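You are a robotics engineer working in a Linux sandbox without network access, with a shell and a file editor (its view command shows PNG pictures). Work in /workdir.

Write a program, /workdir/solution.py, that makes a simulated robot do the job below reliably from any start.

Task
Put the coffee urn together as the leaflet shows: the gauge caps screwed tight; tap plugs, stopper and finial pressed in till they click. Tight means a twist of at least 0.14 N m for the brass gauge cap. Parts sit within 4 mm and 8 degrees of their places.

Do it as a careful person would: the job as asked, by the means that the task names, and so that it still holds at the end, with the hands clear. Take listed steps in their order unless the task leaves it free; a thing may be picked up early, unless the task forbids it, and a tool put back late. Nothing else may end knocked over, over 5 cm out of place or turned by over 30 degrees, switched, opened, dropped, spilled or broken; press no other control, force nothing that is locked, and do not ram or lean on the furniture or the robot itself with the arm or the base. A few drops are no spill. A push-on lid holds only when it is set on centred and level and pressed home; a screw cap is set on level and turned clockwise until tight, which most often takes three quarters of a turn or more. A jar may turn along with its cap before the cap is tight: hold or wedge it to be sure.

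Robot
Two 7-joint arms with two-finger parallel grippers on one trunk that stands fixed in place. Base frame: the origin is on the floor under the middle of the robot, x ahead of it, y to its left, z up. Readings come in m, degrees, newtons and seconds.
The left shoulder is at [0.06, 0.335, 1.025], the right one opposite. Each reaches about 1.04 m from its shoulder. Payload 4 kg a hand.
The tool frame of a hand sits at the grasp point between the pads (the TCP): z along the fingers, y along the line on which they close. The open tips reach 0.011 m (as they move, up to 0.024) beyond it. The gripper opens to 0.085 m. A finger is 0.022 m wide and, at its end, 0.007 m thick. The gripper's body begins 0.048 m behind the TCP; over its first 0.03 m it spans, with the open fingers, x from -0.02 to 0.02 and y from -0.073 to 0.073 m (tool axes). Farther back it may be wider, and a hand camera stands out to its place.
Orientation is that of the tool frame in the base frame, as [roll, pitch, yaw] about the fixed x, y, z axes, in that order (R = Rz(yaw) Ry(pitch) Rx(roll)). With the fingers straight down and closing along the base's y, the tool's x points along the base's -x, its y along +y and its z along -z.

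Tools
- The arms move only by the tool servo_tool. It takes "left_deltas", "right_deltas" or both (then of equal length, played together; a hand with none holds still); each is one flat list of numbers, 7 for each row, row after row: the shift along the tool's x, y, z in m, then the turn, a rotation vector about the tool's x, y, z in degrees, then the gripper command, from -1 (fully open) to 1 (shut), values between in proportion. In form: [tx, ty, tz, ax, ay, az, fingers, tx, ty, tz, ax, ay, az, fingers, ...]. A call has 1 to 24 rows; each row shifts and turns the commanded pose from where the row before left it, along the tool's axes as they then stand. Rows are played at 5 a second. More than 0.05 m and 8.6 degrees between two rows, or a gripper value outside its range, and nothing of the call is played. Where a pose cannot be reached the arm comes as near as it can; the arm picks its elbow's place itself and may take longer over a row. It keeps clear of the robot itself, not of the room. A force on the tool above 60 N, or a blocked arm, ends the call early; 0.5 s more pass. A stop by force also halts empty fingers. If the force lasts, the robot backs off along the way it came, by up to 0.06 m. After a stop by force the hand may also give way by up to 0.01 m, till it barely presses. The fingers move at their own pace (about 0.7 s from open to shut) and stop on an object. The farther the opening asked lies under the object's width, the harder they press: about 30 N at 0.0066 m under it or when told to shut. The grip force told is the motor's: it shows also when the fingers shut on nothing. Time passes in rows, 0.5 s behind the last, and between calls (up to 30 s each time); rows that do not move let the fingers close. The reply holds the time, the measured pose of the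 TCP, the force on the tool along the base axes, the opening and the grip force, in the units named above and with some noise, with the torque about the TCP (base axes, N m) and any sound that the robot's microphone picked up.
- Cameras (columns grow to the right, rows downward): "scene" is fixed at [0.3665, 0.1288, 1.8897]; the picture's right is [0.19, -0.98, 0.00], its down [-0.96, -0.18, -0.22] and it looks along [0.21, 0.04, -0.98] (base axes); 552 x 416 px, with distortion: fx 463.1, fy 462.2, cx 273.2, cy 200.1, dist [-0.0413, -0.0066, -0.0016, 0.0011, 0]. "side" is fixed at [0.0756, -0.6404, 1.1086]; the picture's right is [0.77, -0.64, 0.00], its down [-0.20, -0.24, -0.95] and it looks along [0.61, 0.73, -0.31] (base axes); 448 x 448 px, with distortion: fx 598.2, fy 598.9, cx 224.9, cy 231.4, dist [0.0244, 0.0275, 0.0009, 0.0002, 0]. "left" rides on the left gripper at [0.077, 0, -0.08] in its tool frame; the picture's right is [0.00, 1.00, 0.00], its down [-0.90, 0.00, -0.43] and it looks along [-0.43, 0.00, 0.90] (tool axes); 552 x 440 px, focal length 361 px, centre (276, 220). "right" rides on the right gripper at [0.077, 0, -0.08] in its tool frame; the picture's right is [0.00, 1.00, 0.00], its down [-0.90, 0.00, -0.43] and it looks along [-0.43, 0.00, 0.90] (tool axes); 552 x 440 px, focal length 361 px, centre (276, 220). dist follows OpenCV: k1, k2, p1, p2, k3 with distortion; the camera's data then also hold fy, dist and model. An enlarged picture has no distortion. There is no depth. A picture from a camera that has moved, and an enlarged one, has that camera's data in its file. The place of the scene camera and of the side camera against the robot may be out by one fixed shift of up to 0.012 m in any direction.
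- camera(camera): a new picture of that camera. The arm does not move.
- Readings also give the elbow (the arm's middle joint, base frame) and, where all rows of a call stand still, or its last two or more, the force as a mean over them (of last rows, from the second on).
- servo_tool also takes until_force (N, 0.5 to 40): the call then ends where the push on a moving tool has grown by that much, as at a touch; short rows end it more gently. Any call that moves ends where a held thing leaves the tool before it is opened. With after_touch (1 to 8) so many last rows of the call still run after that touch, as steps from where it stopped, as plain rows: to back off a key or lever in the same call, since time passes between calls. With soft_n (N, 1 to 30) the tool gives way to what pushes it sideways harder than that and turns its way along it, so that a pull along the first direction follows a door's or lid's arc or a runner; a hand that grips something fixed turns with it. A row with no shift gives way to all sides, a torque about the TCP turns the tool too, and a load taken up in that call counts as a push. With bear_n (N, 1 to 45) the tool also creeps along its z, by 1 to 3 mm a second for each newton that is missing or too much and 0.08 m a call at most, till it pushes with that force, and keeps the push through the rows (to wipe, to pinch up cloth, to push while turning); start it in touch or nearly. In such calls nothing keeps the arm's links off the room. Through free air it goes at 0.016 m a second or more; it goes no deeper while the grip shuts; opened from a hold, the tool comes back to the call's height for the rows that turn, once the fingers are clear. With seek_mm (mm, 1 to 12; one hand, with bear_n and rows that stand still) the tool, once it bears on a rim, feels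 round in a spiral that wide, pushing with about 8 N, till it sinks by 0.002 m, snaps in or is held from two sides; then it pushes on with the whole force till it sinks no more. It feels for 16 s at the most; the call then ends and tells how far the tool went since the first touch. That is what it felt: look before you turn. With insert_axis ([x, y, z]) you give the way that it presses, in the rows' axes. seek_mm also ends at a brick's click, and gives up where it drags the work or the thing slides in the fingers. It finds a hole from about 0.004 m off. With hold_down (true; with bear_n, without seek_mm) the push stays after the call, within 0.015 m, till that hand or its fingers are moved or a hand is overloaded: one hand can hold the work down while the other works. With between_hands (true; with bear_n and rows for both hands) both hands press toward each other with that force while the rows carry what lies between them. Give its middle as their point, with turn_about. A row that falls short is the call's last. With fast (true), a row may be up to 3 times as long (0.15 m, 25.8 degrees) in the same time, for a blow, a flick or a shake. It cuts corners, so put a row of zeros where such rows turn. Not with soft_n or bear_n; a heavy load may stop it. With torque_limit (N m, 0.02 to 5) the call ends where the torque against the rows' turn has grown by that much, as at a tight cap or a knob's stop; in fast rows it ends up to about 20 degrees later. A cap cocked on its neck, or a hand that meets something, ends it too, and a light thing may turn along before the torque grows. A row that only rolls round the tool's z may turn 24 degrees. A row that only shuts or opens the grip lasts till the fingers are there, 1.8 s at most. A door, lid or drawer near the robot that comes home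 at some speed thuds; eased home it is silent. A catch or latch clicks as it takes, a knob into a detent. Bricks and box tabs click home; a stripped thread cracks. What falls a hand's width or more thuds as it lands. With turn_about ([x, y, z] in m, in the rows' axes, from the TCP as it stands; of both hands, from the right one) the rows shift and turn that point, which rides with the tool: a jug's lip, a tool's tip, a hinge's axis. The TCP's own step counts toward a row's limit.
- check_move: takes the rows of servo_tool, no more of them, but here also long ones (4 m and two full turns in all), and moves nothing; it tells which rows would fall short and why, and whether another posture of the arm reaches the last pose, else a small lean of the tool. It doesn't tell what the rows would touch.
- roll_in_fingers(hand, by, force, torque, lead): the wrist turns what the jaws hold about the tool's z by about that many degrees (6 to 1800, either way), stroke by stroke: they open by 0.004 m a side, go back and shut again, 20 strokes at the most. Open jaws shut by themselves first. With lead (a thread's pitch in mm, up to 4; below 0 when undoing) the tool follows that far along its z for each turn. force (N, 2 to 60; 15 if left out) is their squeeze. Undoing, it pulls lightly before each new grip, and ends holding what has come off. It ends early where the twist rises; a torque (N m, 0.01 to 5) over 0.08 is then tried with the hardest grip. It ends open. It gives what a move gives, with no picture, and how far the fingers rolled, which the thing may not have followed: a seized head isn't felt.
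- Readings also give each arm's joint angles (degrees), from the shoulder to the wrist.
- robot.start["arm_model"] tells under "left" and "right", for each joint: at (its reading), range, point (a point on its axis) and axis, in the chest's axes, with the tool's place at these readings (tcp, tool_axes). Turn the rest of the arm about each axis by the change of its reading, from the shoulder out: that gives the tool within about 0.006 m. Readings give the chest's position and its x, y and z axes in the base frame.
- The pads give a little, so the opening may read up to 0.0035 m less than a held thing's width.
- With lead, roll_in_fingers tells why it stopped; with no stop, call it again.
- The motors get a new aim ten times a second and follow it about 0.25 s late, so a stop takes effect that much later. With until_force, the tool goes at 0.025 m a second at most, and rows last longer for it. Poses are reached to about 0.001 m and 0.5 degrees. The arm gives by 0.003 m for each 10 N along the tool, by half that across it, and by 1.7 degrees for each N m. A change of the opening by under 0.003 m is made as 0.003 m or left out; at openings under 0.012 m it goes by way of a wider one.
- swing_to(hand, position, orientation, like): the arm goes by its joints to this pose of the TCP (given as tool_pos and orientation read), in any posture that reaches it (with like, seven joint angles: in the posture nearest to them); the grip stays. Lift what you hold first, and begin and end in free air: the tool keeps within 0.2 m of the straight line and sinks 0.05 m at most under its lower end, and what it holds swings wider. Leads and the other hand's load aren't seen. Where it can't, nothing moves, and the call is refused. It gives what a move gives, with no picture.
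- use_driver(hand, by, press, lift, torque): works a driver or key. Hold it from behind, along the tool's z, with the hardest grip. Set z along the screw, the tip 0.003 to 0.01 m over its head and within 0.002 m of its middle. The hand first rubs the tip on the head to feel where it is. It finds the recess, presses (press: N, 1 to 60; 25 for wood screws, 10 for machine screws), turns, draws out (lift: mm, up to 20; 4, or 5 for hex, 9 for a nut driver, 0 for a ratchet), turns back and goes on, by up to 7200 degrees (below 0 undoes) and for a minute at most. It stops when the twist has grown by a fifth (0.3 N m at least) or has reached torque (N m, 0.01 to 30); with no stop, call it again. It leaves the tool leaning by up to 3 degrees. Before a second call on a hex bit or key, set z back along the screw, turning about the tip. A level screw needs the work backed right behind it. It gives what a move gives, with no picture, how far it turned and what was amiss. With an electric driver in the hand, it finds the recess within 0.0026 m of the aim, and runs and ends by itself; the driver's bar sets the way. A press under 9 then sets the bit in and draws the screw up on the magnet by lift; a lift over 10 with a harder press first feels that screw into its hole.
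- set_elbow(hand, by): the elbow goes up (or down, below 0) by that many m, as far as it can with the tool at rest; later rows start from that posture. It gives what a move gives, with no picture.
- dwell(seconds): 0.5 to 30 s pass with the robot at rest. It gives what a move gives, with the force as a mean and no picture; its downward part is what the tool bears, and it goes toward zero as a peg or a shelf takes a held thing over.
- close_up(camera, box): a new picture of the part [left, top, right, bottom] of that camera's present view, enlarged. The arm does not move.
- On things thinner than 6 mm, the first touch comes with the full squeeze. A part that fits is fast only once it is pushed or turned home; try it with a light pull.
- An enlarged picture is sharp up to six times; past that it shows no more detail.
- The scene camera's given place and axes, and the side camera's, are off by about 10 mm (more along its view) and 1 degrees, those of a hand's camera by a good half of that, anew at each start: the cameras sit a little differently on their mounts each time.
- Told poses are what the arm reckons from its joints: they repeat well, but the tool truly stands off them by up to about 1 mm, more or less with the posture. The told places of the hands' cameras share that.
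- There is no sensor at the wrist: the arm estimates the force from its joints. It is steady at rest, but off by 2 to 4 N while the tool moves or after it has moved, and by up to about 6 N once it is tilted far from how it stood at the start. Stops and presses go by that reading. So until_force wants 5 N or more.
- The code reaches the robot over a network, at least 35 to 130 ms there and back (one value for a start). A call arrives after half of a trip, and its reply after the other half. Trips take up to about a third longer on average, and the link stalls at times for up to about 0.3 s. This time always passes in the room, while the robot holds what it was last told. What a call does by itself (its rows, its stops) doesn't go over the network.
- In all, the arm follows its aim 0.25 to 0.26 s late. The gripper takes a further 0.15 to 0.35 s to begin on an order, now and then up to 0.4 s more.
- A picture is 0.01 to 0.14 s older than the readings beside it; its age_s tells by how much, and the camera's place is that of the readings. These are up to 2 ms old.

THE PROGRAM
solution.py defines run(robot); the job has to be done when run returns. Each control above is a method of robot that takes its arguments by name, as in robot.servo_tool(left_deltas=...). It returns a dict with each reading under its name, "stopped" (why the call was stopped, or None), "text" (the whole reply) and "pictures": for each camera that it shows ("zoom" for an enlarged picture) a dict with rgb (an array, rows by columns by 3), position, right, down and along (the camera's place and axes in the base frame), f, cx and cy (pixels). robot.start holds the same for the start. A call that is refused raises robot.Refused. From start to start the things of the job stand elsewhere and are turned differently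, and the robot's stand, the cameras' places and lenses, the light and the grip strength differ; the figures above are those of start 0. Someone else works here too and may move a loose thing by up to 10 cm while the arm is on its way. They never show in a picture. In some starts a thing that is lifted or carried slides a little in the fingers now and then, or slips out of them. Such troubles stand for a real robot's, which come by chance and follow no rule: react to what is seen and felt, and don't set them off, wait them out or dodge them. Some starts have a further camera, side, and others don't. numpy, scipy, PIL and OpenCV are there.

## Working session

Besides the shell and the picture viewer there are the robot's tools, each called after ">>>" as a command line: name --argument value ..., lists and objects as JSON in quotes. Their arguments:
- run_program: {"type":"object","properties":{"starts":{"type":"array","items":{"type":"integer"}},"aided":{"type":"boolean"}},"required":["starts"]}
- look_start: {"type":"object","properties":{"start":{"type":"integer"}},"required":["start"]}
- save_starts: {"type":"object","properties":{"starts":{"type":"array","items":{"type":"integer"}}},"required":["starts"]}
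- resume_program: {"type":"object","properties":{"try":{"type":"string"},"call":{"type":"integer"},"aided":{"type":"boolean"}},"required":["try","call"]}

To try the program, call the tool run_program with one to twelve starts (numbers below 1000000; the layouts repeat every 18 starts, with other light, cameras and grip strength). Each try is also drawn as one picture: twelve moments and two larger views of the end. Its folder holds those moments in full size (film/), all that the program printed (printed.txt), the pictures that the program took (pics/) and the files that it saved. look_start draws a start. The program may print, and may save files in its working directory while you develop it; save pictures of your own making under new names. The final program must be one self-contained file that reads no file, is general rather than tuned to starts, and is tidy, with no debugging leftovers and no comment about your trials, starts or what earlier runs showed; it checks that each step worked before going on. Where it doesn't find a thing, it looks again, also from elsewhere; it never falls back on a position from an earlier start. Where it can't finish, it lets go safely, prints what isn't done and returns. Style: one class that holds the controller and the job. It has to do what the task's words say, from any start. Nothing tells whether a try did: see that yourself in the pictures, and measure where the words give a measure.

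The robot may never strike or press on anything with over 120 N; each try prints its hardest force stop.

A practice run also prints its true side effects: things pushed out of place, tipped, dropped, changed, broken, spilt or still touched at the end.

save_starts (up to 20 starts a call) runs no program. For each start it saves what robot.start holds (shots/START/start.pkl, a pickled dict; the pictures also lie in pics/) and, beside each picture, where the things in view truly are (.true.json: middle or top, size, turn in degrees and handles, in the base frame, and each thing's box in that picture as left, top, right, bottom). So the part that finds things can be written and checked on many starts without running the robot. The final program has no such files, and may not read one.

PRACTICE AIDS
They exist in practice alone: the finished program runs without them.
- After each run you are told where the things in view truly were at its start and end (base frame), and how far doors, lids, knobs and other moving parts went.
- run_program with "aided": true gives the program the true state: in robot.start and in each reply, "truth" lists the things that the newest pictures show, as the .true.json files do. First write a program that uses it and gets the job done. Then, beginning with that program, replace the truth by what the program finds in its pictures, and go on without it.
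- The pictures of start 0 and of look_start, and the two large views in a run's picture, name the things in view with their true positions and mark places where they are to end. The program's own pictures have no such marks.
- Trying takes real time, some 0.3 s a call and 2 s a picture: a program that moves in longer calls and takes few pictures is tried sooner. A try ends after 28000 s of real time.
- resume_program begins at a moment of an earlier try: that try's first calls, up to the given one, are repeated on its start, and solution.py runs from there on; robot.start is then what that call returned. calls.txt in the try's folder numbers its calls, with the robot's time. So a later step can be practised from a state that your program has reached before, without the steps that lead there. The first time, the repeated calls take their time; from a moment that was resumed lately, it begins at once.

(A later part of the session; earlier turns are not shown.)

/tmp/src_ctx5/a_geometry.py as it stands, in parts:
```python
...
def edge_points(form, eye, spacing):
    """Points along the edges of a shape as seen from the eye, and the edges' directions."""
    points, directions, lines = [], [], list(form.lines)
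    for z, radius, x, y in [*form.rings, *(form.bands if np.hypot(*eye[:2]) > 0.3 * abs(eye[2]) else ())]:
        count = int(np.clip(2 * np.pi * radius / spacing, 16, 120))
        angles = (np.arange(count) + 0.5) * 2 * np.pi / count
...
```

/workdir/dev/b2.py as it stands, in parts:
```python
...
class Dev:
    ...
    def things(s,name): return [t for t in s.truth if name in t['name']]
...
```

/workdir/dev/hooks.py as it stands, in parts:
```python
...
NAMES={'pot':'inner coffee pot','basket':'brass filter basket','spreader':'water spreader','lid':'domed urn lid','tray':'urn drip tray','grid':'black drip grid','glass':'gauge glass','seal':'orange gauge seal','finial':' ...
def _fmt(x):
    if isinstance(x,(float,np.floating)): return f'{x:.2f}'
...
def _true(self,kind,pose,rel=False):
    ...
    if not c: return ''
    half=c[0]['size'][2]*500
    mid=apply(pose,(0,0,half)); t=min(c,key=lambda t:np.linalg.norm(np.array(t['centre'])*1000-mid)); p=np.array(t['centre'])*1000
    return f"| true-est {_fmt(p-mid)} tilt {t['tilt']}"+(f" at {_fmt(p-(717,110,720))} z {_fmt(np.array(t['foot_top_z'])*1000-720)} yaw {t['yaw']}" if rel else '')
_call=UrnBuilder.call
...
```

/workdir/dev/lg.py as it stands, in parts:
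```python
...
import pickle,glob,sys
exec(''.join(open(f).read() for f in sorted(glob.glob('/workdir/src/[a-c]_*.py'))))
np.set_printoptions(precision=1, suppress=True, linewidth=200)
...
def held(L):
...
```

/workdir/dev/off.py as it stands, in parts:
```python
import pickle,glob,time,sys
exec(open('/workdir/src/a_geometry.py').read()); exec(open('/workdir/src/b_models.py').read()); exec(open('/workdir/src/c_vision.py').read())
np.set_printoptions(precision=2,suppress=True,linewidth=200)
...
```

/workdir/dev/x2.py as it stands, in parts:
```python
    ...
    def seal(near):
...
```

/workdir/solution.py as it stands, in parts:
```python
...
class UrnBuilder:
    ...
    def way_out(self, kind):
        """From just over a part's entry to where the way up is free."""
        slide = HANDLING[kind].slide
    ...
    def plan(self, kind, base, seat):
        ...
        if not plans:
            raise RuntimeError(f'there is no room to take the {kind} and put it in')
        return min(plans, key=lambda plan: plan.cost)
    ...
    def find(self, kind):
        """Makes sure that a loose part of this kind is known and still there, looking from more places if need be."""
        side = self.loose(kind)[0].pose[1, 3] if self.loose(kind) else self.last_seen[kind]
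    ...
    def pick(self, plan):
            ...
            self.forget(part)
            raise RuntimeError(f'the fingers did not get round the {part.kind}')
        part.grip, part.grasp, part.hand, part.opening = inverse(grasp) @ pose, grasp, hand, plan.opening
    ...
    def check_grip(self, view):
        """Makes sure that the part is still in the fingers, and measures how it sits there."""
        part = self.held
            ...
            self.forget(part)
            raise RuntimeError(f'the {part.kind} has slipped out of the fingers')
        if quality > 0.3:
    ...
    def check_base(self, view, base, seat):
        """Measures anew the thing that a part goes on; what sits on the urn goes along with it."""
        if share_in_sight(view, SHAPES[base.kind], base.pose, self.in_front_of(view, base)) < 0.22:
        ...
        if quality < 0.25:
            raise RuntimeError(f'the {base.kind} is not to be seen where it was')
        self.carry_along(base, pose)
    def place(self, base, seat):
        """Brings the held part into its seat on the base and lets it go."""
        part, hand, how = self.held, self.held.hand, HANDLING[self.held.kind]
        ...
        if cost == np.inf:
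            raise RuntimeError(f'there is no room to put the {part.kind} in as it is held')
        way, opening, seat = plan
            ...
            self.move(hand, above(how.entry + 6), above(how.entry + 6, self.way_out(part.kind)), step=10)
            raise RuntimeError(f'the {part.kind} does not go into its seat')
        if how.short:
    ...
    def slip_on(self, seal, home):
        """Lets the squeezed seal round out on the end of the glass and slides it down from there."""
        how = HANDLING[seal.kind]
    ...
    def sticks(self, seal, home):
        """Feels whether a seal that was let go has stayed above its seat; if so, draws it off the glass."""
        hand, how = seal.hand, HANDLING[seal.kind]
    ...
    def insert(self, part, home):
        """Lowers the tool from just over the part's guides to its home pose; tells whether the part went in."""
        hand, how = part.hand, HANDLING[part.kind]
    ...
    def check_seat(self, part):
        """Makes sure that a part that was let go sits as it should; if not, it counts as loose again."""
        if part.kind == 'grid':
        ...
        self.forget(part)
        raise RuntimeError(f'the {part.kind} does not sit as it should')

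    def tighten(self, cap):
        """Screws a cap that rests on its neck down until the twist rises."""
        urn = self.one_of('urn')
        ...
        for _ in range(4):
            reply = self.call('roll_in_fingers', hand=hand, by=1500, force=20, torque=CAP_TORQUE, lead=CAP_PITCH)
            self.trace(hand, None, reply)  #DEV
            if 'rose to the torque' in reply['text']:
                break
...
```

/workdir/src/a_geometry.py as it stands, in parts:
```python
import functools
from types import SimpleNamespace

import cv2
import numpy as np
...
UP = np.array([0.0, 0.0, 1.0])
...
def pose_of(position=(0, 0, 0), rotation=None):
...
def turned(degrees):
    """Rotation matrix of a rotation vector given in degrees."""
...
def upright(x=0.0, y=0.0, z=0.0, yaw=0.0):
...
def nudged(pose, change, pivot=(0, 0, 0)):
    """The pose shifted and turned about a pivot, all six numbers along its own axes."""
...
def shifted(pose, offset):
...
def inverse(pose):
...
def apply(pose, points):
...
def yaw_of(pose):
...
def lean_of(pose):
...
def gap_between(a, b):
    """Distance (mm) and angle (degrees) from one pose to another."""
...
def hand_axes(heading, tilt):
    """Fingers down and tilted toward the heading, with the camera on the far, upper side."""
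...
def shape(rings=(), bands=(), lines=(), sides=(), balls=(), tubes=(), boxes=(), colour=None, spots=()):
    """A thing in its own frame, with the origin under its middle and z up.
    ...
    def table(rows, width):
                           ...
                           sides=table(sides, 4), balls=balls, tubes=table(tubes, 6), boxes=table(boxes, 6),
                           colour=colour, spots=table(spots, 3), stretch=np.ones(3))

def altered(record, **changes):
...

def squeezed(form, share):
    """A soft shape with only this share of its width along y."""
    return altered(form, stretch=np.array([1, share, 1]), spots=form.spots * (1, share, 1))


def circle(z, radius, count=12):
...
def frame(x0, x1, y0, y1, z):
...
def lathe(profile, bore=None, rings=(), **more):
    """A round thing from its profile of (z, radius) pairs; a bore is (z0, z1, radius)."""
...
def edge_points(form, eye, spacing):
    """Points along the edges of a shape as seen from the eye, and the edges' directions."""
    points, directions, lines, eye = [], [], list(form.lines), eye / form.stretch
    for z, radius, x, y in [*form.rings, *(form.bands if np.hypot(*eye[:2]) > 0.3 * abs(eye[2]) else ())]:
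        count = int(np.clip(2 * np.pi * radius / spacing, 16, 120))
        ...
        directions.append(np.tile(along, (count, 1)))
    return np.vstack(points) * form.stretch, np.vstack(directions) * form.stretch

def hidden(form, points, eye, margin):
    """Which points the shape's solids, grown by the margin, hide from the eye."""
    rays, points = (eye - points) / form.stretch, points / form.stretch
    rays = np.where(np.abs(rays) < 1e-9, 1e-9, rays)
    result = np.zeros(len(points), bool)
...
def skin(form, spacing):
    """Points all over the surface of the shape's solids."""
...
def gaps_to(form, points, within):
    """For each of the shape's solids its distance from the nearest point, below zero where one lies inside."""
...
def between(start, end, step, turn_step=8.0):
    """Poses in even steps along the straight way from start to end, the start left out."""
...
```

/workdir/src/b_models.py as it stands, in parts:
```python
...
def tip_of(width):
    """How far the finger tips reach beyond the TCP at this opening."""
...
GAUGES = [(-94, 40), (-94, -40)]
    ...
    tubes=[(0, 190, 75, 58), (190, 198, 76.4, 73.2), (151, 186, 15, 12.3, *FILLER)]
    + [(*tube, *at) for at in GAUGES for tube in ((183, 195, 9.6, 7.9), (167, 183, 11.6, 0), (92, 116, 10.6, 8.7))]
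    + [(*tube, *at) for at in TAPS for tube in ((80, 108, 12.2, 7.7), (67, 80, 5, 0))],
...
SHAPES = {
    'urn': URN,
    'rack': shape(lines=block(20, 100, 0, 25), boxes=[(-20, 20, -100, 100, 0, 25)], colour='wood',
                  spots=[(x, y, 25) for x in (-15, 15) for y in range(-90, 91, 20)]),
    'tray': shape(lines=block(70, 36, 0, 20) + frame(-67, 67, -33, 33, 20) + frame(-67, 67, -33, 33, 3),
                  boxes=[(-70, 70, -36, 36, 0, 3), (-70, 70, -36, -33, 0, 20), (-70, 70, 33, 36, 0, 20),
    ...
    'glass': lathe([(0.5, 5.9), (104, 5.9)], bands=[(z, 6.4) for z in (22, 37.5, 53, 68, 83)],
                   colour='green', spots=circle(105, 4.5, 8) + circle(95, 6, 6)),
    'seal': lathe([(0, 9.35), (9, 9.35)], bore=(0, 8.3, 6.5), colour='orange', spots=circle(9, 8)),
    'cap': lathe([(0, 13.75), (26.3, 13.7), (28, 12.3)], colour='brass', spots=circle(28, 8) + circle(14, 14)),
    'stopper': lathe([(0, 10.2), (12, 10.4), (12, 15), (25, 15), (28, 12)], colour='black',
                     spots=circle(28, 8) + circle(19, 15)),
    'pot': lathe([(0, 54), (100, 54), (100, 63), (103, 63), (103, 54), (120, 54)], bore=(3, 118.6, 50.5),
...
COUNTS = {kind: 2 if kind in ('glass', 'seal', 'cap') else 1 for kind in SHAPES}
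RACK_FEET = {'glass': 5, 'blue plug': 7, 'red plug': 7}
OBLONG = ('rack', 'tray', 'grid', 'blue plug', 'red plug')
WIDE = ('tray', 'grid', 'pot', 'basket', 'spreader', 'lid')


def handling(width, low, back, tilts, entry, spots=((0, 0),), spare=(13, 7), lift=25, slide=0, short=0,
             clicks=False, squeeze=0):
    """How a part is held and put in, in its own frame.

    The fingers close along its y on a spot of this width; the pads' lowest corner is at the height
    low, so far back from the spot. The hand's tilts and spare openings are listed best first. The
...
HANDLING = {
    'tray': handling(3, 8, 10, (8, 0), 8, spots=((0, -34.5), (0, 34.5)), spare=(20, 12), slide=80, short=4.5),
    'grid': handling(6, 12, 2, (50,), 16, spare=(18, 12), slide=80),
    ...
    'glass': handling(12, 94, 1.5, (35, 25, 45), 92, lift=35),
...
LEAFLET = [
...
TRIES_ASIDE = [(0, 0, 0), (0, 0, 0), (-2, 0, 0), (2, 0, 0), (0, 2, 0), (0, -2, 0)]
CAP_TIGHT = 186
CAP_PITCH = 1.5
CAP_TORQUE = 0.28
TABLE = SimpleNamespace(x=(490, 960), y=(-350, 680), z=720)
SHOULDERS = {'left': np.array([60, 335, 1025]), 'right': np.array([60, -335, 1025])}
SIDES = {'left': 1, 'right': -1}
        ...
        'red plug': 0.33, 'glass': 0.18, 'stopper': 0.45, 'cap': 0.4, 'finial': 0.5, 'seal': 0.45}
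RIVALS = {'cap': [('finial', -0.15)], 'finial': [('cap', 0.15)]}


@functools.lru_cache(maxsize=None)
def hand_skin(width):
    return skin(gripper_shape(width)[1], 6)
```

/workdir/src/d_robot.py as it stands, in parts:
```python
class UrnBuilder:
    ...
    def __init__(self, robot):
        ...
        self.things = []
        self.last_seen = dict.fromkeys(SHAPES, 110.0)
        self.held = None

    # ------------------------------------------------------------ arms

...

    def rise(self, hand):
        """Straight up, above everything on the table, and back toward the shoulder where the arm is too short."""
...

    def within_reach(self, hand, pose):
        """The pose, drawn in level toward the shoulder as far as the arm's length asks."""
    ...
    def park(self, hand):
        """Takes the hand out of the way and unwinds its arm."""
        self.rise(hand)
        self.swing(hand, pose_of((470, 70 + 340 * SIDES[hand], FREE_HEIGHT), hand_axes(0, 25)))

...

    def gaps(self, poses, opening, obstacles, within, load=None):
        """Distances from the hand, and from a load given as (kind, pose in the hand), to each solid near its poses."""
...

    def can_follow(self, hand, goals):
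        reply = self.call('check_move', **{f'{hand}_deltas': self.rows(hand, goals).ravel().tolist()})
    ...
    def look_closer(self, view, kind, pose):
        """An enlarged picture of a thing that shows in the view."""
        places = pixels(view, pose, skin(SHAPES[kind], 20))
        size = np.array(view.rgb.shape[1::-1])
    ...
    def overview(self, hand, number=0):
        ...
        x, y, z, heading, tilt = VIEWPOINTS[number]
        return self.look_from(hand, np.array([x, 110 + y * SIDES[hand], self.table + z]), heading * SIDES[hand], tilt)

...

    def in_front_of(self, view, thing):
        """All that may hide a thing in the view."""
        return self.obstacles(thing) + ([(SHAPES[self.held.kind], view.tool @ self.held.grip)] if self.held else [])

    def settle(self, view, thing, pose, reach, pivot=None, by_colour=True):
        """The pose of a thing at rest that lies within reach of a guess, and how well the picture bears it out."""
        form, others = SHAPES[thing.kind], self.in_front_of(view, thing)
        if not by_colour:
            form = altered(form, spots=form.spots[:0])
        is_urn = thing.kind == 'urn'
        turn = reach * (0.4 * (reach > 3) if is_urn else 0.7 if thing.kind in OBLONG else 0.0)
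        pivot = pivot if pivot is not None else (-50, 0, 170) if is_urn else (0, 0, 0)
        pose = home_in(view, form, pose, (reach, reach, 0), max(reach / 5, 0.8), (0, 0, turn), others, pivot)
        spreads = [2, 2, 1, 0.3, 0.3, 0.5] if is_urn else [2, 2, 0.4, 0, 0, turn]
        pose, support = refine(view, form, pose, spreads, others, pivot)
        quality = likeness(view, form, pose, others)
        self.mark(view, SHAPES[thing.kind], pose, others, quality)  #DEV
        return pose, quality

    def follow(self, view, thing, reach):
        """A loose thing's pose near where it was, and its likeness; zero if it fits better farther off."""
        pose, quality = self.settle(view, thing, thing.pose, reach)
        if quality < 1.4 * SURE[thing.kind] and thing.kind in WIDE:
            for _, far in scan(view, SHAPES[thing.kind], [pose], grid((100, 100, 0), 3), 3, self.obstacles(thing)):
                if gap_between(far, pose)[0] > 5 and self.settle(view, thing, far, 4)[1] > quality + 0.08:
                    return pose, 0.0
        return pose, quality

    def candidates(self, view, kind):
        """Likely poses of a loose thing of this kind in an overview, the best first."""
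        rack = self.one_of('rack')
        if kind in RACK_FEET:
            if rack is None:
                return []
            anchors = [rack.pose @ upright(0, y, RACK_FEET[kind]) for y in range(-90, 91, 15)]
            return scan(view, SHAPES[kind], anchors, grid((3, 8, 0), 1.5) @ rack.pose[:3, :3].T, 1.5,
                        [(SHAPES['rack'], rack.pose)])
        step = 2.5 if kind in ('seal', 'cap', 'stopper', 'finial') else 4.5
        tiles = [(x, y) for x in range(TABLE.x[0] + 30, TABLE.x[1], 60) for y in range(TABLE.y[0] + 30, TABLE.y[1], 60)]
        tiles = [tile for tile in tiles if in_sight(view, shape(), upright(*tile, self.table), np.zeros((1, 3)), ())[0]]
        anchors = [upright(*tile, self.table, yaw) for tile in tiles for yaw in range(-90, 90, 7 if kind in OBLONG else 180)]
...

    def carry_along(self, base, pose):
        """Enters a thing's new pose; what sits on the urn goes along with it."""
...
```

```bash
cd /workdir && cp -r src /tmp/src_ctx6a && python3 - <<'EOF'
def sub(path, old, new):
    s=open(path).read(); assert s.count(old)==1, (path,old,s.count(old)); open(path,'w').write(s.replace(old,new))
A,B,C,D,E=['/workdir/src/'+n for n in ('a_geometry.py','b_models.py','c_vision.py','d_robot.py','e_job.py')]
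sub(A,"stretch=np.ones(3))","warp=np.eye(4))")
sub(A,'''def squeezed(form, share):
    """A soft shape with only this share of its width along y."""
    return altered(form, stretch=np.array([1, share, 1]), spots=form.spots * (1, share, 1))
''','''def warped(form, warp):
    """How a shape looks once it is squeezed or turned (4 x 4) within its frame."""
    return altered(form, warp=warp, spots=apply(warp, form.spots))
''')
sub(A,"    points, directions, lines, eye = [], [], list(form.lines), eye / form.stretch\n","    points, directions, lines = [], [], list(form.lines)\n    eye = apply(np.linalg.inv(form.warp), eye)\n")
sub(A,"return np.vstack(points) * form.stretch, np.vstack(directions) * form.stretch","return apply(form.warp, np.vstack(points)), np.vstack(directions) @ form.warp[:3, :3].T")
sub(A,"    rays, points = (eye - points) / form.stretch, points / form.stretch\n","    points = apply(np.linalg.inv(form.warp), points)\n    rays = apply(np.linalg.inv(form.warp), eye) - points\n")
sub(B,"(167, 183, 11.6, 0)","(167, 183, 11.6, 6.7)")
sub(B,"spots=circle(105, 4.5, 8) + circle(95, 6, 6))","spots=circle(105, 4.5, 8) + circle(95, 6, 6))")
sub(B,"    'cap': lathe([(0, 13.75), (26.3, 13.7), (28, 12.3)], colour='brass', spots=circle(28, 8) + circle(14, 14)),",
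"    'cap': lathe([(0, 13.75), (26.3, 13.7), (28, 12.3)], bore=(0, 26, 10.3), colour='brass',\n                 spots=circle(28, 8) + circle(14, 14) + circle(0, 12)),")
sub(B,"spots=circle(28, 8) + circle(19, 15))","spots=circle(28, 8) + circle(19, 15) + circle(0, 6))")
sub(B,"colour='orange', spots=circle(9, 8))","colour='orange',\n                  spots=circle(9, 8) + circle(4.5, 9.4))")
sub(B,"WIDE = ('tray', 'grid', 'pot', 'basket', 'spreader', 'lid')\n","""WIDE = ('tray', 'grid', 'pot', 'basket', 'spreader', 'lid')
REVERSIBLE = ('glass', 'seal')
SHELVES = ('urn', 'rack', 'tray', 'grid')

# The angles from upright at which a part that has fallen over can come to rest.
LEANS = {'blue plug': (102,), 'red plug': (102,), 'glass': (90,), 'seal': (90,), 'cap': (90, 180),
         'stopper': (66, 90, 180), 'pot': (85,), 'basket': (79,), 'finial': (80,)}
""")
s=open(B).read()
s+='''

@functools.lru_cache(maxsize=None)
def skin_of(kind):
    return skin(SHAPES[kind], 5)


def middle_of(kind):
    return UP * skin_of(kind)[:, 2].max() / 2


def resting(kind, lean):
    """The pose of a part that rests with this lean on a level floor, with its middle over the origin."""
    rotation = turned((0, lean, 0))
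    return pose_of((-rotation[0] @ middle_of(kind), 0, -(skin_of(kind) @ rotation[2]).min()), rotation)


def swing_of(kind, pose):
    """The turn about the vertical (degrees) that moves a part's ends by a millimetre; zero if no turn shows."""
    if kind not in OBLONG and abs(pose[2, 2]) > 0.95:
        return 0.0
    return np.degrees(1 / np.hypot(*pose[:2, :3] @ (skin_of(kind) - middle_of(kind)).T).max())


def spins(kind, pose):
    """The poses in which a part looks the same as in this one."""
    poses = [pose]
    if kind in REVERSIBLE and lean_of(pose) > 45:
        poses.append(nudged(pose, (0, 0, 0, 0, 180, 0), middle_of(kind)))
    return [pose @ upright(yaw=yaw) for pose in poses for yaw in range(0, 360, 180 if kind in OBLONG else 15)]


def grips(kind, final):
    """Ways to hold a part, with the tool's pose in the part's frame; only the final ones can put it in its seat."""
    how, middle = HANDLING[kind], middle_of(kind)

    def grip(cost, axes, spot, on_pad, width=how.width):
        pose = pose_of(spot - axes @ np.add(on_pad, UP * tip_of(width)), axes)
        return SimpleNamespace(cost=cost, pose=pose, width=width, squeeze=how.squeeze * (width == how.width))

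    for rank, tilt in enumerate(how.tilts):
        for x, y in how.spots:
            yield grip(1.5 * rank, hand_axes(0, tilt), (x - how.back, y, how.low), (-11, 0, 0))
    for cost, depth in () if kind in WIDE else ((40, 7), (43, 4.3), (46, 1.5)):
        for tilt in (90, 75) if final else ():
            yield grip(cost + (90 - tilt) / 5, hand_axes(0, tilt), UP * (how.low + 11), -UP * depth)
        for tilt in () if final else (0, 90, -90, 150, -120, 135, -135, 180):
            yield grip(cost, hand_axes(0, tilt), middle, -UP * depth)
        if not final and middle[2] < 30:
            yield grip(cost + 10, hand_axes(0, 90) @ turned(UP * 90), middle, -UP * depth, 2 * middle[2])
'''
open(B,'w').write(s)

s=open(D).read()
def cut(s,a,b): i=s.index(a); return i, s.index(b,i) if b else len(s)
def repl(s,a,b,new): i,j=cut(s,a,b); return s[:i]+new+s[j:]
s=s.replace("        self.held = None\n","        self.held = None\n        self.awkward = []\n",1)
s=repl(s,"    def rise(self, hand):","    def within_reach",'''    def overhead(self, hand, pose):
        """The pose raised above everything on the table."""
        return self.within_reach(hand, shifted(pose, UP * max(FREE_HEIGHT - pose[2, 3], 0)))

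''')
s=s.replace("        self.rise(hand)\n","""        if self.tool(hand)[2, 3] < FREE_HEIGHT - 15:
            self.move(hand, self.overhead(hand, self.tool(hand)))
""")
s=repl(s,"    def gaps(self,","    def can_follow",'''    def gaps(self, points, poses, obstacles, within):
        """Distances from points that ride with the tool through these poses to each solid near them."""
        points = np.vstack([apply(pose, points) for pose in poses])
        points = points[points[:, 2] < self.table + 340]
        gaps = [gap for form, pose in obstacles for gap in gaps_to(form, apply(inverse(pose), points), within)]
        over_table = points[:, 2].min(initial=np.inf) - self.table - 0.5
        return np.array(gaps + [within if over_table > 0 else over_table])

    def strain(self, hand, poses):
        """A cost for poses near the ends of the arm's reach, turned far from its line, or like some that failed."""
        cost = 0.0
        for pose in poses:
            wrist, tcp = apply(pose, [(0, 0, -310), (0, 0, 0)]) - SHOULDERS[hand]
            span, facing = np.linalg.norm(wrist), np.cross(pose[:3, 1], -UP)
            aside = np.degrees(np.arctan2(np.cross(tcp, facing)[2], tcp[:2] @ facing[:2]))
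            if not 285 < span < 712 or abs(aside) > 160:
                return np.inf
            cost = max(cost, (aside / 35) ** 2 + max(span - 660, 350 - span, 0) / 12)
        failures = [gap_between(poses[-1], pose) for other, pose in self.awkward if other == hand]
        return cost + 15 * sum(distance < 80 and angle < 20 for distance, angle in failures)

    def way_to(self, hand, goal):
        """Poses that lead to the goal over the things in the way, no higher than needed."""
        start, points = self.tool(hand), hand_skin(round(max(self.width(hand), self.fingers[hand])))
        if self.held:
            points = np.r_[points, apply(self.held.in_hand, skin_of(self.held.kind))]
        for height in np.arange(min(start[2, 3], goal[2, 3]), FREE_HEIGHT + 200, 25):
            ends = [self.within_reach(hand, shifted(pose, UP * max(height - pose[2, 3], 0))) for pose in (start, goal)]
            if self.gaps(points, [ends[0], *between(*ends, 25)], self.obstacles(), 25).min() > 20:
                break
        return [pose for pose, end in zip(ends, (start, goal)) if gap_between(pose, end)[0] > 1] + [goal]

    def travel(self, hand, goal):
        """Brings the hand to the goal, in another posture of the arm if the present one does not get there."""
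        other = 'left' if hand == 'right' else 'right'
        if (self.tool(other)[1, 3] - 70) * SIDES[other] < 300 or self.tool(other)[2, 3] < FREE_HEIGHT - 50:
            self.park(other)
        self.awkward.append((hand, goal))
        for attempt in range(3):
            if attempt == 1:
                self.park(hand)
            if attempt == 2:
                self.swing(hand, self.overhead(hand, goal))
            goals = self.way_to(hand, goal)
            if self.can_follow(hand, goals):
                self.awkward.pop()
                return self.go(hand, *goals)
        raise RuntimeError(f'the {hand} arm cannot reach its goal')

''')
s=s.replace("pixels(view, pose, skin(SHAPES[kind], 20))","pixels(view, pose, skin_of(kind))")
s=repl(s,"    def in_front_of","    def carry_along",'''    def in_front_of(self, view, thing):
        """All that may hide a thing in the view."""
        load = [(SHAPES[self.held.kind], view.tool @ self.held.in_hand)] if self.held else []
        return self.obstacles(thing) + load

    def settle(self, view, thing, pose, reach, pivot=None, by_colour=True):
        """The pose of a thing at rest that lies within reach of a guess, and how well the picture bears it out."""
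        bearing, others = pose_of(rotation=pose[:3, :3]), self.in_front_of(view, thing)
        form = warped(SHAPES[thing.kind], bearing)
        if not by_colour:
            form = altered(form, spots=form.spots[:0])
        if thing.kind == 'urn':
            turn, middle, spreads = 0.4 * reach * (reach > 3), (-50, 0, 170), [2, 2, 1, 0.3, 0.3, 0.5]
        else:
            turn, middle = min(reach * swing_of(thing.kind, pose), 12), middle_of(thing.kind)
            spreads = [2, 2, 0.4, 0, 0, turn]
        pivot = apply(bearing, middle if pivot is None else pivot)
        level = home_in(view, form, pose_of(pose[:3, 3]), (reach, reach, 0), max(reach / 5, 0.8), (0, 0, turn),
                        others, pivot)
        level = refine(view, form, level, spreads, others, pivot)[0]
        quality = likeness(view, form, level, others)
        self.mark(view, SHAPES[thing.kind], level @ bearing, others, quality)  #DEV
        return level @ bearing, quality

    def follow(self, view, thing, reach):
        """A loose thing's pose near where it was, and its likeness; zero if it fits better farther off."""
        pose, quality = self.settle(view, thing, thing.pose, reach)
        if quality < 1.4 * SURE[thing.kind] and thing.kind in WIDE:
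            for _, far in scan(view, SHAPES[thing.kind], [pose], grid((100, 100, 0), 3), 3, self.obstacles(thing)):
                if gap_between(far, pose)[0] > 5 and self.settle(view, thing, far, 4)[1] > quality + 0.08:
                    return pose, 0.0
        return pose, quality

    def floor_tiles(self, view, shelves):
        """The middles of the tiles of the table that show in the view, and of the flat things on it."""
        tiles = [(x + 30, y + 30, self.table) for x in range(*TABLE.x, 60) for y in range(*TABLE.y, 60)]
        for thing in [thing for thing in self.things if thing.kind in shelves]:
            x0, x1, y0, y1, _, top = SHAPES[thing.kind].boxes[0]
            tiles += [apply(thing.pose, (x, y, top)) for x in np.arange(x0 + 20, x1, 50)
                      for y in np.arange(y0 + 20, y1, 50)]
        places = pixels(view, np.eye(4), tiles)
        margin = 30 / pixel_size(view, pose_of(tiles[np.argmin(np.linalg.norm(places - view.centre, axis=1))]))
        return np.array(tiles)[((places > -margin) & (places < np.add(view.rgb.shape[1::-1], margin))).all(1)]

    def candidates(self, view, kind, fallen):
        """Likely poses of a loose thing in a view, the best first: as it is laid out, or as it may have fallen."""
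        form, rack, found = SHAPES[kind], self.one_of('rack'), []
        if kind in RACK_FEET and rack:
            yaws = range(0, 180, 12) if fallen and kind in OBLONG else [0]
            anchors = [rack.pose @ upright(0, y, RACK_FEET[kind], yaw) for y in range(-90, 91, 15) for yaw in yaws]
            shifts = grid((3, 8, 0), 1.5) @ rack.pose[:3, :3].T
            found += scan(view, form, anchors, shifts, 1.5, [(SHAPES['rack'], rack.pose)])
        if fallen or kind not in RACK_FEET:
            step = 4.5 if kind in (*WIDE, 'rack') else 2.5
            tiles = self.floor_tiles(view, SHELVES if fallen else ())
            for lean in (0, *LEANS.get(kind, ())) if fallen else (0,):
                rest = resting(kind, lean)
                half_turn = kind in REVERSIBLE or (kind in OBLONG and lean == 0)
                yaws = np.arange(-90, 90 if half_turn else 270, max(2 * step * swing_of(kind, rest), 6.5)
                                 if swing_of(kind, rest) else 360)
                anchors = [upright(*tile, yaw) @ rest for tile in tiles for yaw in yaws]
                found += scan(view, form, anchors, grid((32, 32, 0), step), step)
        if fallen:
            seats = [self.one_of(base).pose @ seat for part, base, seat in LEAFLET if part == kind and self.one_of(base)]
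            reach = HANDLING[kind].entry / 2 + 2
            found += scan(view, form, [shifted(seat, UP * (reach - 2)) for seat in seats], grid((2, 2, reach), 2), 2,
                          self.obstacles())
        return sorted(found, key=lambda item: -item[0])

    def could_rest(self, kind, pose):
        """Whether a thing with this pose would rest on something and stand inside nothing that is known."""
        points, middle = apply(pose, skin_of(kind)), apply(pose, middle_of(kind))
        nearest = points[:, 2].min() - self.table
        for thing in self.things:
            gap = min(gaps_to(SHAPES[thing.kind], apply(inverse(thing.pose), points), 5), default=5)
            same_place = np.linalg.norm((apply(thing.pose, middle_of(thing.kind)) - middle)[:2]) < 10
            if thing.kind == 'rack' and kind in RACK_FEET and lean_of(pose) < 10:
                gap, same_place = abs(gap) * (gap > 0), False
            if thing is not self.held and (gap < -1.4 or same_place and not thing.seated):
                return False
            nearest = min(nearest, gap)
        return nearest < 4.5

    def take_stock(self, view, wanted=None):
        """Forgets loose things that have left their places, and searches for all that are missing.

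        A missing part of the wanted kind is also searched for in all the ways in which it may have fallen.
        """
        for thing in [thing for thing in self.things if not thing.seated and thing is not self.held]:
            if share_in_sight(view, SHAPES[thing.kind], thing.pose, self.obstacles(thing)) > 0.5:
                quality = self.follow(view, thing, 2)[1]
                if quality < 0.6 * SURE[thing.kind]:
                    quality = self.follow(self.look_closer(view, thing.kind, thing.pose), thing, 3)[1]
                if quality < 0.6 * SURE[thing.kind]:
                    self.note('gone', thing.kind, quality)  #DEV
                    self.forget(thing)
        for kind, fallen in [(kind, False) for kind in SURE] + [(wanted, True)] * (wanted is not None):
            missing, tried = COUNTS[kind] - sum(thing.kind == kind for thing in self.things), []
            for score, pose in self.candidates(view, kind, fallen) if missing else ():
                if missing == 0 or len(tried) > 5 or score < 0.1:
                    break
                middle = apply(pose, middle_of(kind))
                if all(np.linalg.norm(middle - other) > 8 for other in tried) and self.could_rest(kind, pose):
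                    tried.append(middle)
                    missing -= self.confirm(view, kind, pose, kind == wanted)

    def best_fit(self, view, kind, guess, fallen):
        """The pose near a guess that the view bears out best, of all the ways in which a fallen part may rest."""
        thing, guesses = SimpleNamespace(kind=kind), {}
        for _, pose in self.candidates(view, kind, True) if fallen else ():
            way = round(lean_of(pose) / 5), round(pose[2, 3] / 4)
            near = np.linalg.norm(np.subtract(*apply(np.eye(4), [apply(p, middle_of(kind)) for p in (pose, guess)]))[:2])
            if way not in guesses and near < 25 and self.could_rest(kind, pose):
                guesses[way] = pose
        fits = [self.settle(view, thing, pose, 4.5) for pose in (guess, *guesses.values())]
        if fallen: self.note('fits', kind, [(round(lean_of(p)), round(p[2, 3] - self.table), q) for p, q in fits])  #DEV
        return max(fits, key=lambda fit: fit[1])

    def confirm(self, view, kind, pose, fallen):
        """Enters a candidate among the known things if a closer look bears it out."""
        thing = SimpleNamespace(kind=kind, seated=False)
        pose, rough = self.settle(view, thing, pose, 4)
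        if rough < 0.6 * SURE[kind] or share_in_sight(view, SHAPES[kind], pose, self.obstacles()) < 0.4:
            return False
        close = self.look_closer(view, kind, pose)
        thing.pose, quality = self.best_fit(close, kind, pose, fallen)
        rivals = [self.best_fit(close, rival, pose, fallen)[1] + lead for rival, lead in RIVALS.get(kind, ())]
        self.note('confirm', kind, thing.pose[:3, 3], lean_of(thing.pose), rough, quality, rivals, self.true(kind, thing.pose))  #DEV
        if quality < max([SURE[kind], SURE_FALLEN * (lean_of(thing.pose) > 10), *rivals]):
            return False
        self.things.append(thing)
        return True

''')
open(D,'w').write(s)
sub(B,"RIVALS = {","SURE_FALLEN = 0.33\nRIVALS = {")
EOF
cat > src/e_job.py <<'EOF'

    # ------------------------------------------------------------ planning

    def cheapest(self, hand, part, grip, options, load=False):
        """The best of the options, once reach and room along each way from the part into free air are counted in."""
        for option in options:
            option.cost += self.strain(hand, option.way) if option.way[0][2, 2] < option.flattest else np.inf
        best, obstacles = SimpleNamespace(cost=np.inf), self.obstacles(part)
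        for option in sorted(options, key=lambda option: option.cost):
            if option.cost >= best.cost:
                break
            way = option.way
            first, *later = [between(a, b, 12) for a, b in zip(way, way[1:])]
            later = sum(later, []) + [shifted(way[-1], UP * rise) for rise in range(30, 240, 30)]
            gaps = np.r_[self.gaps(hand_skin(round(grip.width)), way[:1], obstacles, 7),
                         self.gaps(hand_skin(round(option.opening)), way[:1] + first + later, obstacles, 7)]
            if load and gaps.min() > 0.3:
                carried = [shifted(pose, option.lift) for pose in later]
                gaps = np.r_[gaps, self.gaps(apply(inverse(grip.pose), skin_of(part.kind)), carried, obstacles, 0.4).min() * 17.5]
            if gaps.min() > (-2.5 if self.held else 0.3):
                option.cost += (np.maximum(7 - gaps, 0) ** 2).sum() / 6
                best = min(best, option, key=lambda option: option.cost)
        return best

    def plan_pick(self, hand, part, grip):
        """The way from the grasp back into free air, with the opening and the part's pose that go with it."""
        how, options = HANDLING[part.kind], []
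        for pose in spins(part.kind, part.pose):
            grasp = pose @ grip.pose
            off = how.lift * (pose[:3, 2] if part.kind in WIDE else UP)
            for cost, back in ((0, 0), (3, 35), (4, 70)) if part.kind in WIDE or abs(grasp[2, 1]) < 0.1 else ():
                way = [grasp, shifted(grasp, off), shifted(grasp, off + UP * 15 + back * np.cross(grasp[:3, 1], UP))]
                options += [SimpleNamespace(cost=cost + 2 * rank, way=way, opening=grip.width + spare, pose=pose,
                                            lift=how.lift * UP - off, flattest=-0.4)
                            for rank, spare in enumerate(how.spare)]
        return self.cheapest(hand, part, grip, options, load=True)

    def plan_place(self, hand, part, grip, base, seat):
        """The way from the seat back into free air, with the opening and the seat as turned for this hand."""
        how, options = HANDLING[part.kind], []
        for pose in spins(part.kind, seat):
            home = base.pose @ pose @ grip.pose
            way = [home, shifted(home, UP * (how.entry + 5))]
            way.append(shifted(way[-1], self.way_out(part.kind)))
            options.append(SimpleNamespace(cost=0, way=way, opening=grip.width + how.spare[-1], seat=pose, flattest=0.2))
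        return self.cheapest(hand, part, grip, options)

    def plan_set_down(self, hand, part, grip):
        """The way up from the roomiest place on the hand's half of the table, with the part as upright as can be."""
        spots = np.array([(x, MIDDLE + y * SIDES[hand]) for x in range(560, 721, 20) for y in range(140, 381, 20)])
        taken = np.vstack([apply(thing.pose, skin_of(thing.kind)[::3]) for thing in self.things if thing is not part])
        room = np.linalg.norm(spots[:, None] - taken[:, :2], axis=2).min(1)
        spot = spots[np.argmax(np.minimum(room, 110) - 0.02 * np.linalg.norm(spots - spots.mean(0), axis=1))]
        options = []
        for lean in (0, *LEANS.get(part.kind, ())):
            for yaw, spin in itertools.product(range(0, 360, 20), (0, 180) if lean else (0,)):
                down = upright(*spot, self.table, yaw) @ resting(part.kind, lean) @ upright(yaw=spin) @ grip.pose
                options.append(SimpleNamespace(cost=lean / 2, way=[down, shifted(down, UP * 40)], flattest=-0.4,
                                               opening=grip.width + HANDLING[part.kind].spare[-1]))
        return self.cheapest(hand, part, grip, options)

    def way_out(self, kind):
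        """From just over a part's entry to where the way up is free."""
        slide = HANDLING[kind].slide
        return -slide * self.one_of('urn').pose[:3, 0] if slide else UP * 18

    def plan(self, kind, base, seat):
        """Which loose part to take, with which hand and how: for its seat, or else for a better place on the table."""
        for final in (True, False):
            best = SimpleNamespace(cost=np.inf)
            for grip, part, hand in itertools.product(grips(kind, final), self.loose(kind), SIDES):
                if grip.cost >= best.cost or (part.pose[1, 3] - MIDDLE) * SIDES[hand] < -120:
                    continue
                plan = self.plan_pick(hand, part, grip)
                plan.cost += grip.cost
                if plan.cost < best.cost:
                    goal = self.plan_place(hand, part, grip, base, seat) if final else self.plan_set_down(hand, part, grip)
                    plan = altered(plan, cost=plan.cost + goal.cost, hand=hand, part=part, grip=grip, final=final)
                    best = min(best, plan, key=lambda plan: plan.cost)
            if best.cost < np.inf:
                return best
        for part in self.loose(kind):
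            self.forget(part)
        raise RuntimeError(f'there is no room to take the {kind}')

    # ------------------------------------------------------------ taking a part

    def loose(self, kind):
        return [thing for thing in self.things if thing.kind == kind and not thing.seated]

    def find(self, kind, attempt):
        """Makes sure that a loose part of this kind is known and still there, looking from more places if need be."""
        side = self.loose(kind)[0].pose[1, 3] if self.loose(kind) else self.last_seen[kind]
        hands = sorted(SIDES, key=lambda hand: -SIDES[hand] * (side - MIDDLE))
        numbers = np.roll(range(len(VIEWPOINTS)), -(attempt // 2))
        for some in (numbers[:2], numbers[2:]):
            for hand, number in itertools.product(hands, some):
                self.take_stock(self.overview(hand, number), kind)
                if self.loose(kind):
                    return
        raise LookupError(f'the {kind} is nowhere to be seen')

    def pick(self, plan):
        """Takes a part as planned, after a last look at where it is."""
        hand, part, grip = plan.hand, plan.part, plan.grip
        self.note('pick', part.kind, hand, plan.cost, plan.opening, yaw_of(plan.pose), lean_of(grip.pose))  #DEV
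        if lean_of(part.pose) > 10 or not plan.final: self.note('!', 'lean', lean_of(part.pose), 'final', plan.final, 'w', grip.width, 'world', 180 - lean_of(plan.way[0]))  #DEV
        self.fingers[hand] = plan.opening
        self.travel(hand, plan.way[-1])
        view = self.look(hand)
        pose, quality = self.follow(view, part, 5)
        self.note('before', pose[:3, 3] - part.pose[:3, 3], quality, self.true(part.kind, pose))  #DEV
        if quality < 0.6 * SURE[part.kind]:
            part.pose, quality = self.follow(view, part, 16)
            if quality < 1.3 * SURE[part.kind]:
                self.forget(part)
            raise RuntimeError(f'the {part.kind} is not where it was')
        way, part.pose = [pose @ inverse(part.pose) @ step for step in plan.way], pose
        self.go(hand, way[1], step=15)
        self.move(hand, way[0], step=10, until_force=8)
        grasp = self.tool(hand)
        if gap_between(grasp, way[0])[0] < 3:
            self.set_fingers(hand, grip.squeeze)
        if not (self.grips_something(hand) and (grip.squeeze or abs(self.width(hand) - grip.width + 0.3) < 2.2)):
            self.set_fingers(hand, plan.opening)
            self.move(hand, *way[1:], step=12)
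            self.awkward.append((hand, way[-1]))
            self.forget(part)
            raise RuntimeError(f'the fingers did not get round the {part.kind}')
        part.in_hand = inverse(grasp) @ way[0] @ inverse(grip.pose)
        part.in_hand[1, 3] = inverse(grip.pose)[1, 3]
        part.hand, part.grip, part.final, self.held = hand, grip, plan.final, part
        lifted = [shifted(step, plan.lift) for step in way[1:]]
        if self.move(hand, *lifted, step=12)['stopped']:
            self.move(hand, lifted[-1], step=12, until_force=10)
        self.check_grip(self.look(hand))

    def check_grip(self, view):
        """Makes sure that the part is still in the fingers, and measures how it sits there."""
        part = self.held
        form, known = SHAPES[part.kind], view.tool @ part.in_hand
        if not self.grips_something(part.hand):
            part.pose, self.held = known, None
            self.forget(part)
            raise RuntimeError(f'the {part.kind} has slipped out of the fingers')
        if part.grip.squeeze:
            form = warped(form, np.diag([1, self.width(part.hand) / part.grip.width, 1, 1]))
        if part.final:
            pose, quality = fit_in_fingers(view, form, known, self.obstacles(), part.kind in WIDE)
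            self.mark(view, SHAPES[part.kind], pose, self.obstacles(), quality)  #DEV
            self.note('grip', quality, self.true(part.kind, pose))  #DEV
            if gap_between(known, pose)[0] > 2: self.note('slid', (inverse(known) @ pose)[:3, 3], gap_between(known, pose)[1])  #DEV
            if quality > 0.3:
                part.in_hand = inverse(view.tool) @ pose

    def set_down(self):
        """Sets the held part down on the table, to be searched for and taken anew."""
        part, hand = self.held, self.held.hand
        plan = self.plan_set_down(hand, part, altered(part.grip, pose=inverse(part.in_hand)))
        if plan.cost == np.inf:
            raise RuntimeError(f'there is no room to set the {part.kind} down')
        down, above = plan.way
        self.travel(hand, above)
        self.move(hand, shifted(down, UP * 12), shifted(down, -UP), step=8, until_force=6)
        self.ease_off(hand)
        self.set_fingers(hand, plan.opening)
        part.pose, self.held = down @ part.in_hand, None
        self.note('!', 'set down', lean_of(part.pose), 180 - lean_of(down), self.true(part.kind, part.pose))  #DEV
        self.forget(part)
        self.move(hand, above, step=12)

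    # ------------------------------------------------------------ putting it in

    def check_base(self, view, base, seat):
        """Measures anew the thing that a part goes on; what sits on the urn goes along with it."""
        if share_in_sight(view, SHAPES[base.kind], base.pose, self.in_front_of(view, base)) < 0.22:
            return
        pose, quality = self.settle(view, base, base.pose, 3, seat[:3, 3], by_colour=False)
        self.note('base', base.kind, apply(pose, seat[:3, 3]) - apply(base.pose, seat[:3, 3]), yaw_of(pose), quality)  #DEV
        if quality < 0.25:
            raise RuntimeError(f'the {base.kind} is not to be seen where it was')
        self.carry_along(base, pose)

    def place(self, base, seat):
        """Brings the held part into its seat on the base and lets it go."""
        part, hand, how = self.held, self.held.hand, HANDLING[self.held.kind]
        plan = self.plan_place(hand, part, altered(part.grip, pose=inverse(part.in_hand)), base, seat)
        if plan.cost == np.inf:
            part.final = False
            raise RuntimeError(f'there is no room to put the {part.kind} in as it is held')

        def above(height, aside=(0, 0, 0)):
            home = base.pose @ plan.seat
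            home = upright(*home[:3, 3] - how.short * base.pose[:3, 0], yaw_of(home))
            return shifted(home, UP * height + aside) @ inverse(part.in_hand)

        def look():
            view = self.look(hand)
            self.check_grip(view)
            self.check_base(view, base, plan.seat)

        self.note('place', plan.cost, yaw_of(plan.seat))  #DEV
        if part.kind == 'tray':
            self.check_base(self.view_of_urn(hand, 15, 40), base, plan.seat)
        self.travel(hand, plan.way[-1])
        look()
        try:
            if how.slide:
                self.go(hand, above(how.entry + 6, self.way_out(part.kind)), step=10)
            for aside in TRIES_ASIDE:
                self.move(hand, above(how.entry + 6, aside), step=10, until_force=10)
                look()
                self.go(hand, above(how.entry + 4, aside))
                if (self.slip_on if how.squeeze else self.insert)(part, above(0, aside)):
                    break
            else:
                part.final = False
                raise RuntimeError(f'the {part.kind} does not go into its seat')
            if how.short:
                self.move(hand, shifted(self.tool(hand), (how.short - 1) * base.pose[:3, 0]), step=2)
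            self.set_fingers(hand, plan.opening)
            if how.squeeze and self.sticks(part, above(0)):
                part.final = False
                raise RuntimeError(f'the {part.kind} got stuck on the end of the glass')
        except RuntimeError:
            self.leave(hand, part.kind, above(how.entry + 6)[2, 3] - self.tool(hand)[2, 3])
            raise
        part.pose, part.seated, self.held = base.pose @ plan.seat, True, None
        self.leave(hand, part.kind)

    def slip_on(self, seal, home):
        """Lets the squeezed seal round out on the end of the glass and slides it down from there."""
        how = HANDLING[seal.kind]
        self.move(seal.hand, shifted(home, UP * (how.entry + 0.5)), step=2)
        self.set_fingers(seal.hand, how.width - 2.2)
        self.move(seal.hand, shifted(home, UP * 0.5), step=1.5, until_force=25)
        self.ease_off(seal.hand)
        self.note('height', 0.0, self.true(seal.kind, self.tool(seal.hand) @ seal.in_hand))  #DEV
        return True

    def sticks(self, seal, home):
        """Feels whether a seal that was let go has stayed above its seat; if so, draws it off the glass."""
        hand, how = seal.hand, HANDLING[seal.kind]
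        opening = self.fingers[hand]
        self.move(hand, shifted(home, UP * 10), step=4)
        self.set_fingers(hand, 14.5)
        stuck = self.grips_something(hand) and self.width(hand) > 14
        self.note('!' if stuck else 'free', self.width(hand), self.true(seal.kind, home @ seal.in_hand))  #DEV
        self.set_fingers(hand, opening)
        if stuck:
            self.move(hand, shifted(home, UP * 5.5), step=4, until_force=8)
            self.set_fingers(hand, 15.5)
            self.move(hand, shifted(home, UP * (how.entry + 4)), step=5)
            self.set_fingers(hand, how.squeeze - 1)
        return stuck

    def insert(self, part, home):
        """Lowers the tool from just over the part's guides to its home pose; tells whether the part went in."""
        hand, how = part.hand, HANDLING[part.kind]

        def height():
            return self.tool(hand)[2, 3] - home[2, 3]

        for _ in range(3):
            levels = [level for level in (how.entry - 8, 17) if 2 < level < min(how.entry, height()) - 5]
            for level in levels + [-1.5]:
                if self.move(hand, shifted(home, UP * level), step=8, until_force=8)['stopped']:
                    break
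            self.note('height', height(), self.true(part.kind, self.tool(hand) @ part.in_hand))  #DEV
            before = height()
            if before < (7 if how.clicks else 3) or part.kind == 'tray' or part.kind == 'glass' and before > 85:
                break
            self.feel_for_hole(hand)
            if height() > before - 1.5:
                break
            home[:2, 3] = self.tool(hand)[:2, 3]
        # A part that has slid down or sagged in the fingers arrives early.
        done = height() < (3.5 if part.kind in WIDE and part.kind != 'tray' else min(how.entry - 1, 12))
        if done and how.clicks:
            done = any('snap' in self.move(hand, shifted(home, -UP * 28), step=4, until_force=force)['text']
                       for force in (22, 36))
        self.ease_off(hand)
        return done

    def leave(self, hand, kind, lift=24):
        """Draws the hand back from a part's seat."""
        lifted = shifted(self.tool(hand), UP * lift)
        self.move(hand, lifted, self.within_reach(hand, shifted(lifted, self.way_out(kind))), step=12)

    def inspect(self, hand, part):
        """The pose of a part near its seat as measured from two viewpoints, and how well they bear it out."""
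        first = self.look(hand)
        pose, quality = self.settle(first, part, part.pose, 3)
        raised = shifted(self.tool(hand), UP * 15)
        self.move(hand, raised, shifted(raised, 110 * np.cross(raised[:3, 1], UP)))
        second = self.look(hand)
        pose, support = triangulate(first, second, SHAPES[part.kind], pose, np.arange(-3, 13), self.obstacles(part))
        self.mark(second, SHAPES[part.kind], pose, self.obstacles(part), support)  #DEV
        self.note('seated', part.kind, pose[:3, 3] - part.pose[:3, 3], quality, support, self.true(part.kind, pose, True))  #DEV
        return pose, min(quality, support)

    def check_seat(self, part):
        """Makes sure that a part that was let go sits as it should; if not, it counts as loose again."""
        if part.kind == 'grid':
            view = self.look(part.hand)
            sits = tint(view, SHAPES['grid'], part.pose, np.zeros((1, 3)), self.obstacles(part))[0] > 0.7
        elif part.kind == 'tray':
            view, urn = self.view_of_urn(part.hand, 15, 40), self.one_of('urn')
            self.check_base(view, urn, inverse(urn.pose) @ part.pose)
            pose, quality = self.settle(view, part, part.pose, 10)
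            distance, angle = gap_between(pose, part.pose)
            self.note('seated', part.kind, (inverse(urn.pose) @ pose)[:3, 3], quality, self.true(part.kind, pose, True))  #DEV
            part.pose, sits = pose, quality > SURE['tray'] and distance < 3.3 and angle < 4
        else:
            pose, quality = self.inspect(part.hand, part)
            part.pose[:2, 3], sits = pose[:2, 3], quality > 0.15
        if not sits:
            self.forget(part)
            raise RuntimeError(f'the {part.kind} does not sit as it should')

    def roll(self, hand, degrees):
        """Turns a cap on its thread; gives the degrees rolled and whether the twist rose to the torque."""
        reply = self.call('roll_in_fingers', hand=hand, by=degrees, force=20, torque=CAP_TORQUE,
                          lead=np.sign(degrees) * CAP_PITCH)
        self.aims[hand] = None
        self.trace(hand, None, reply)  #DEV
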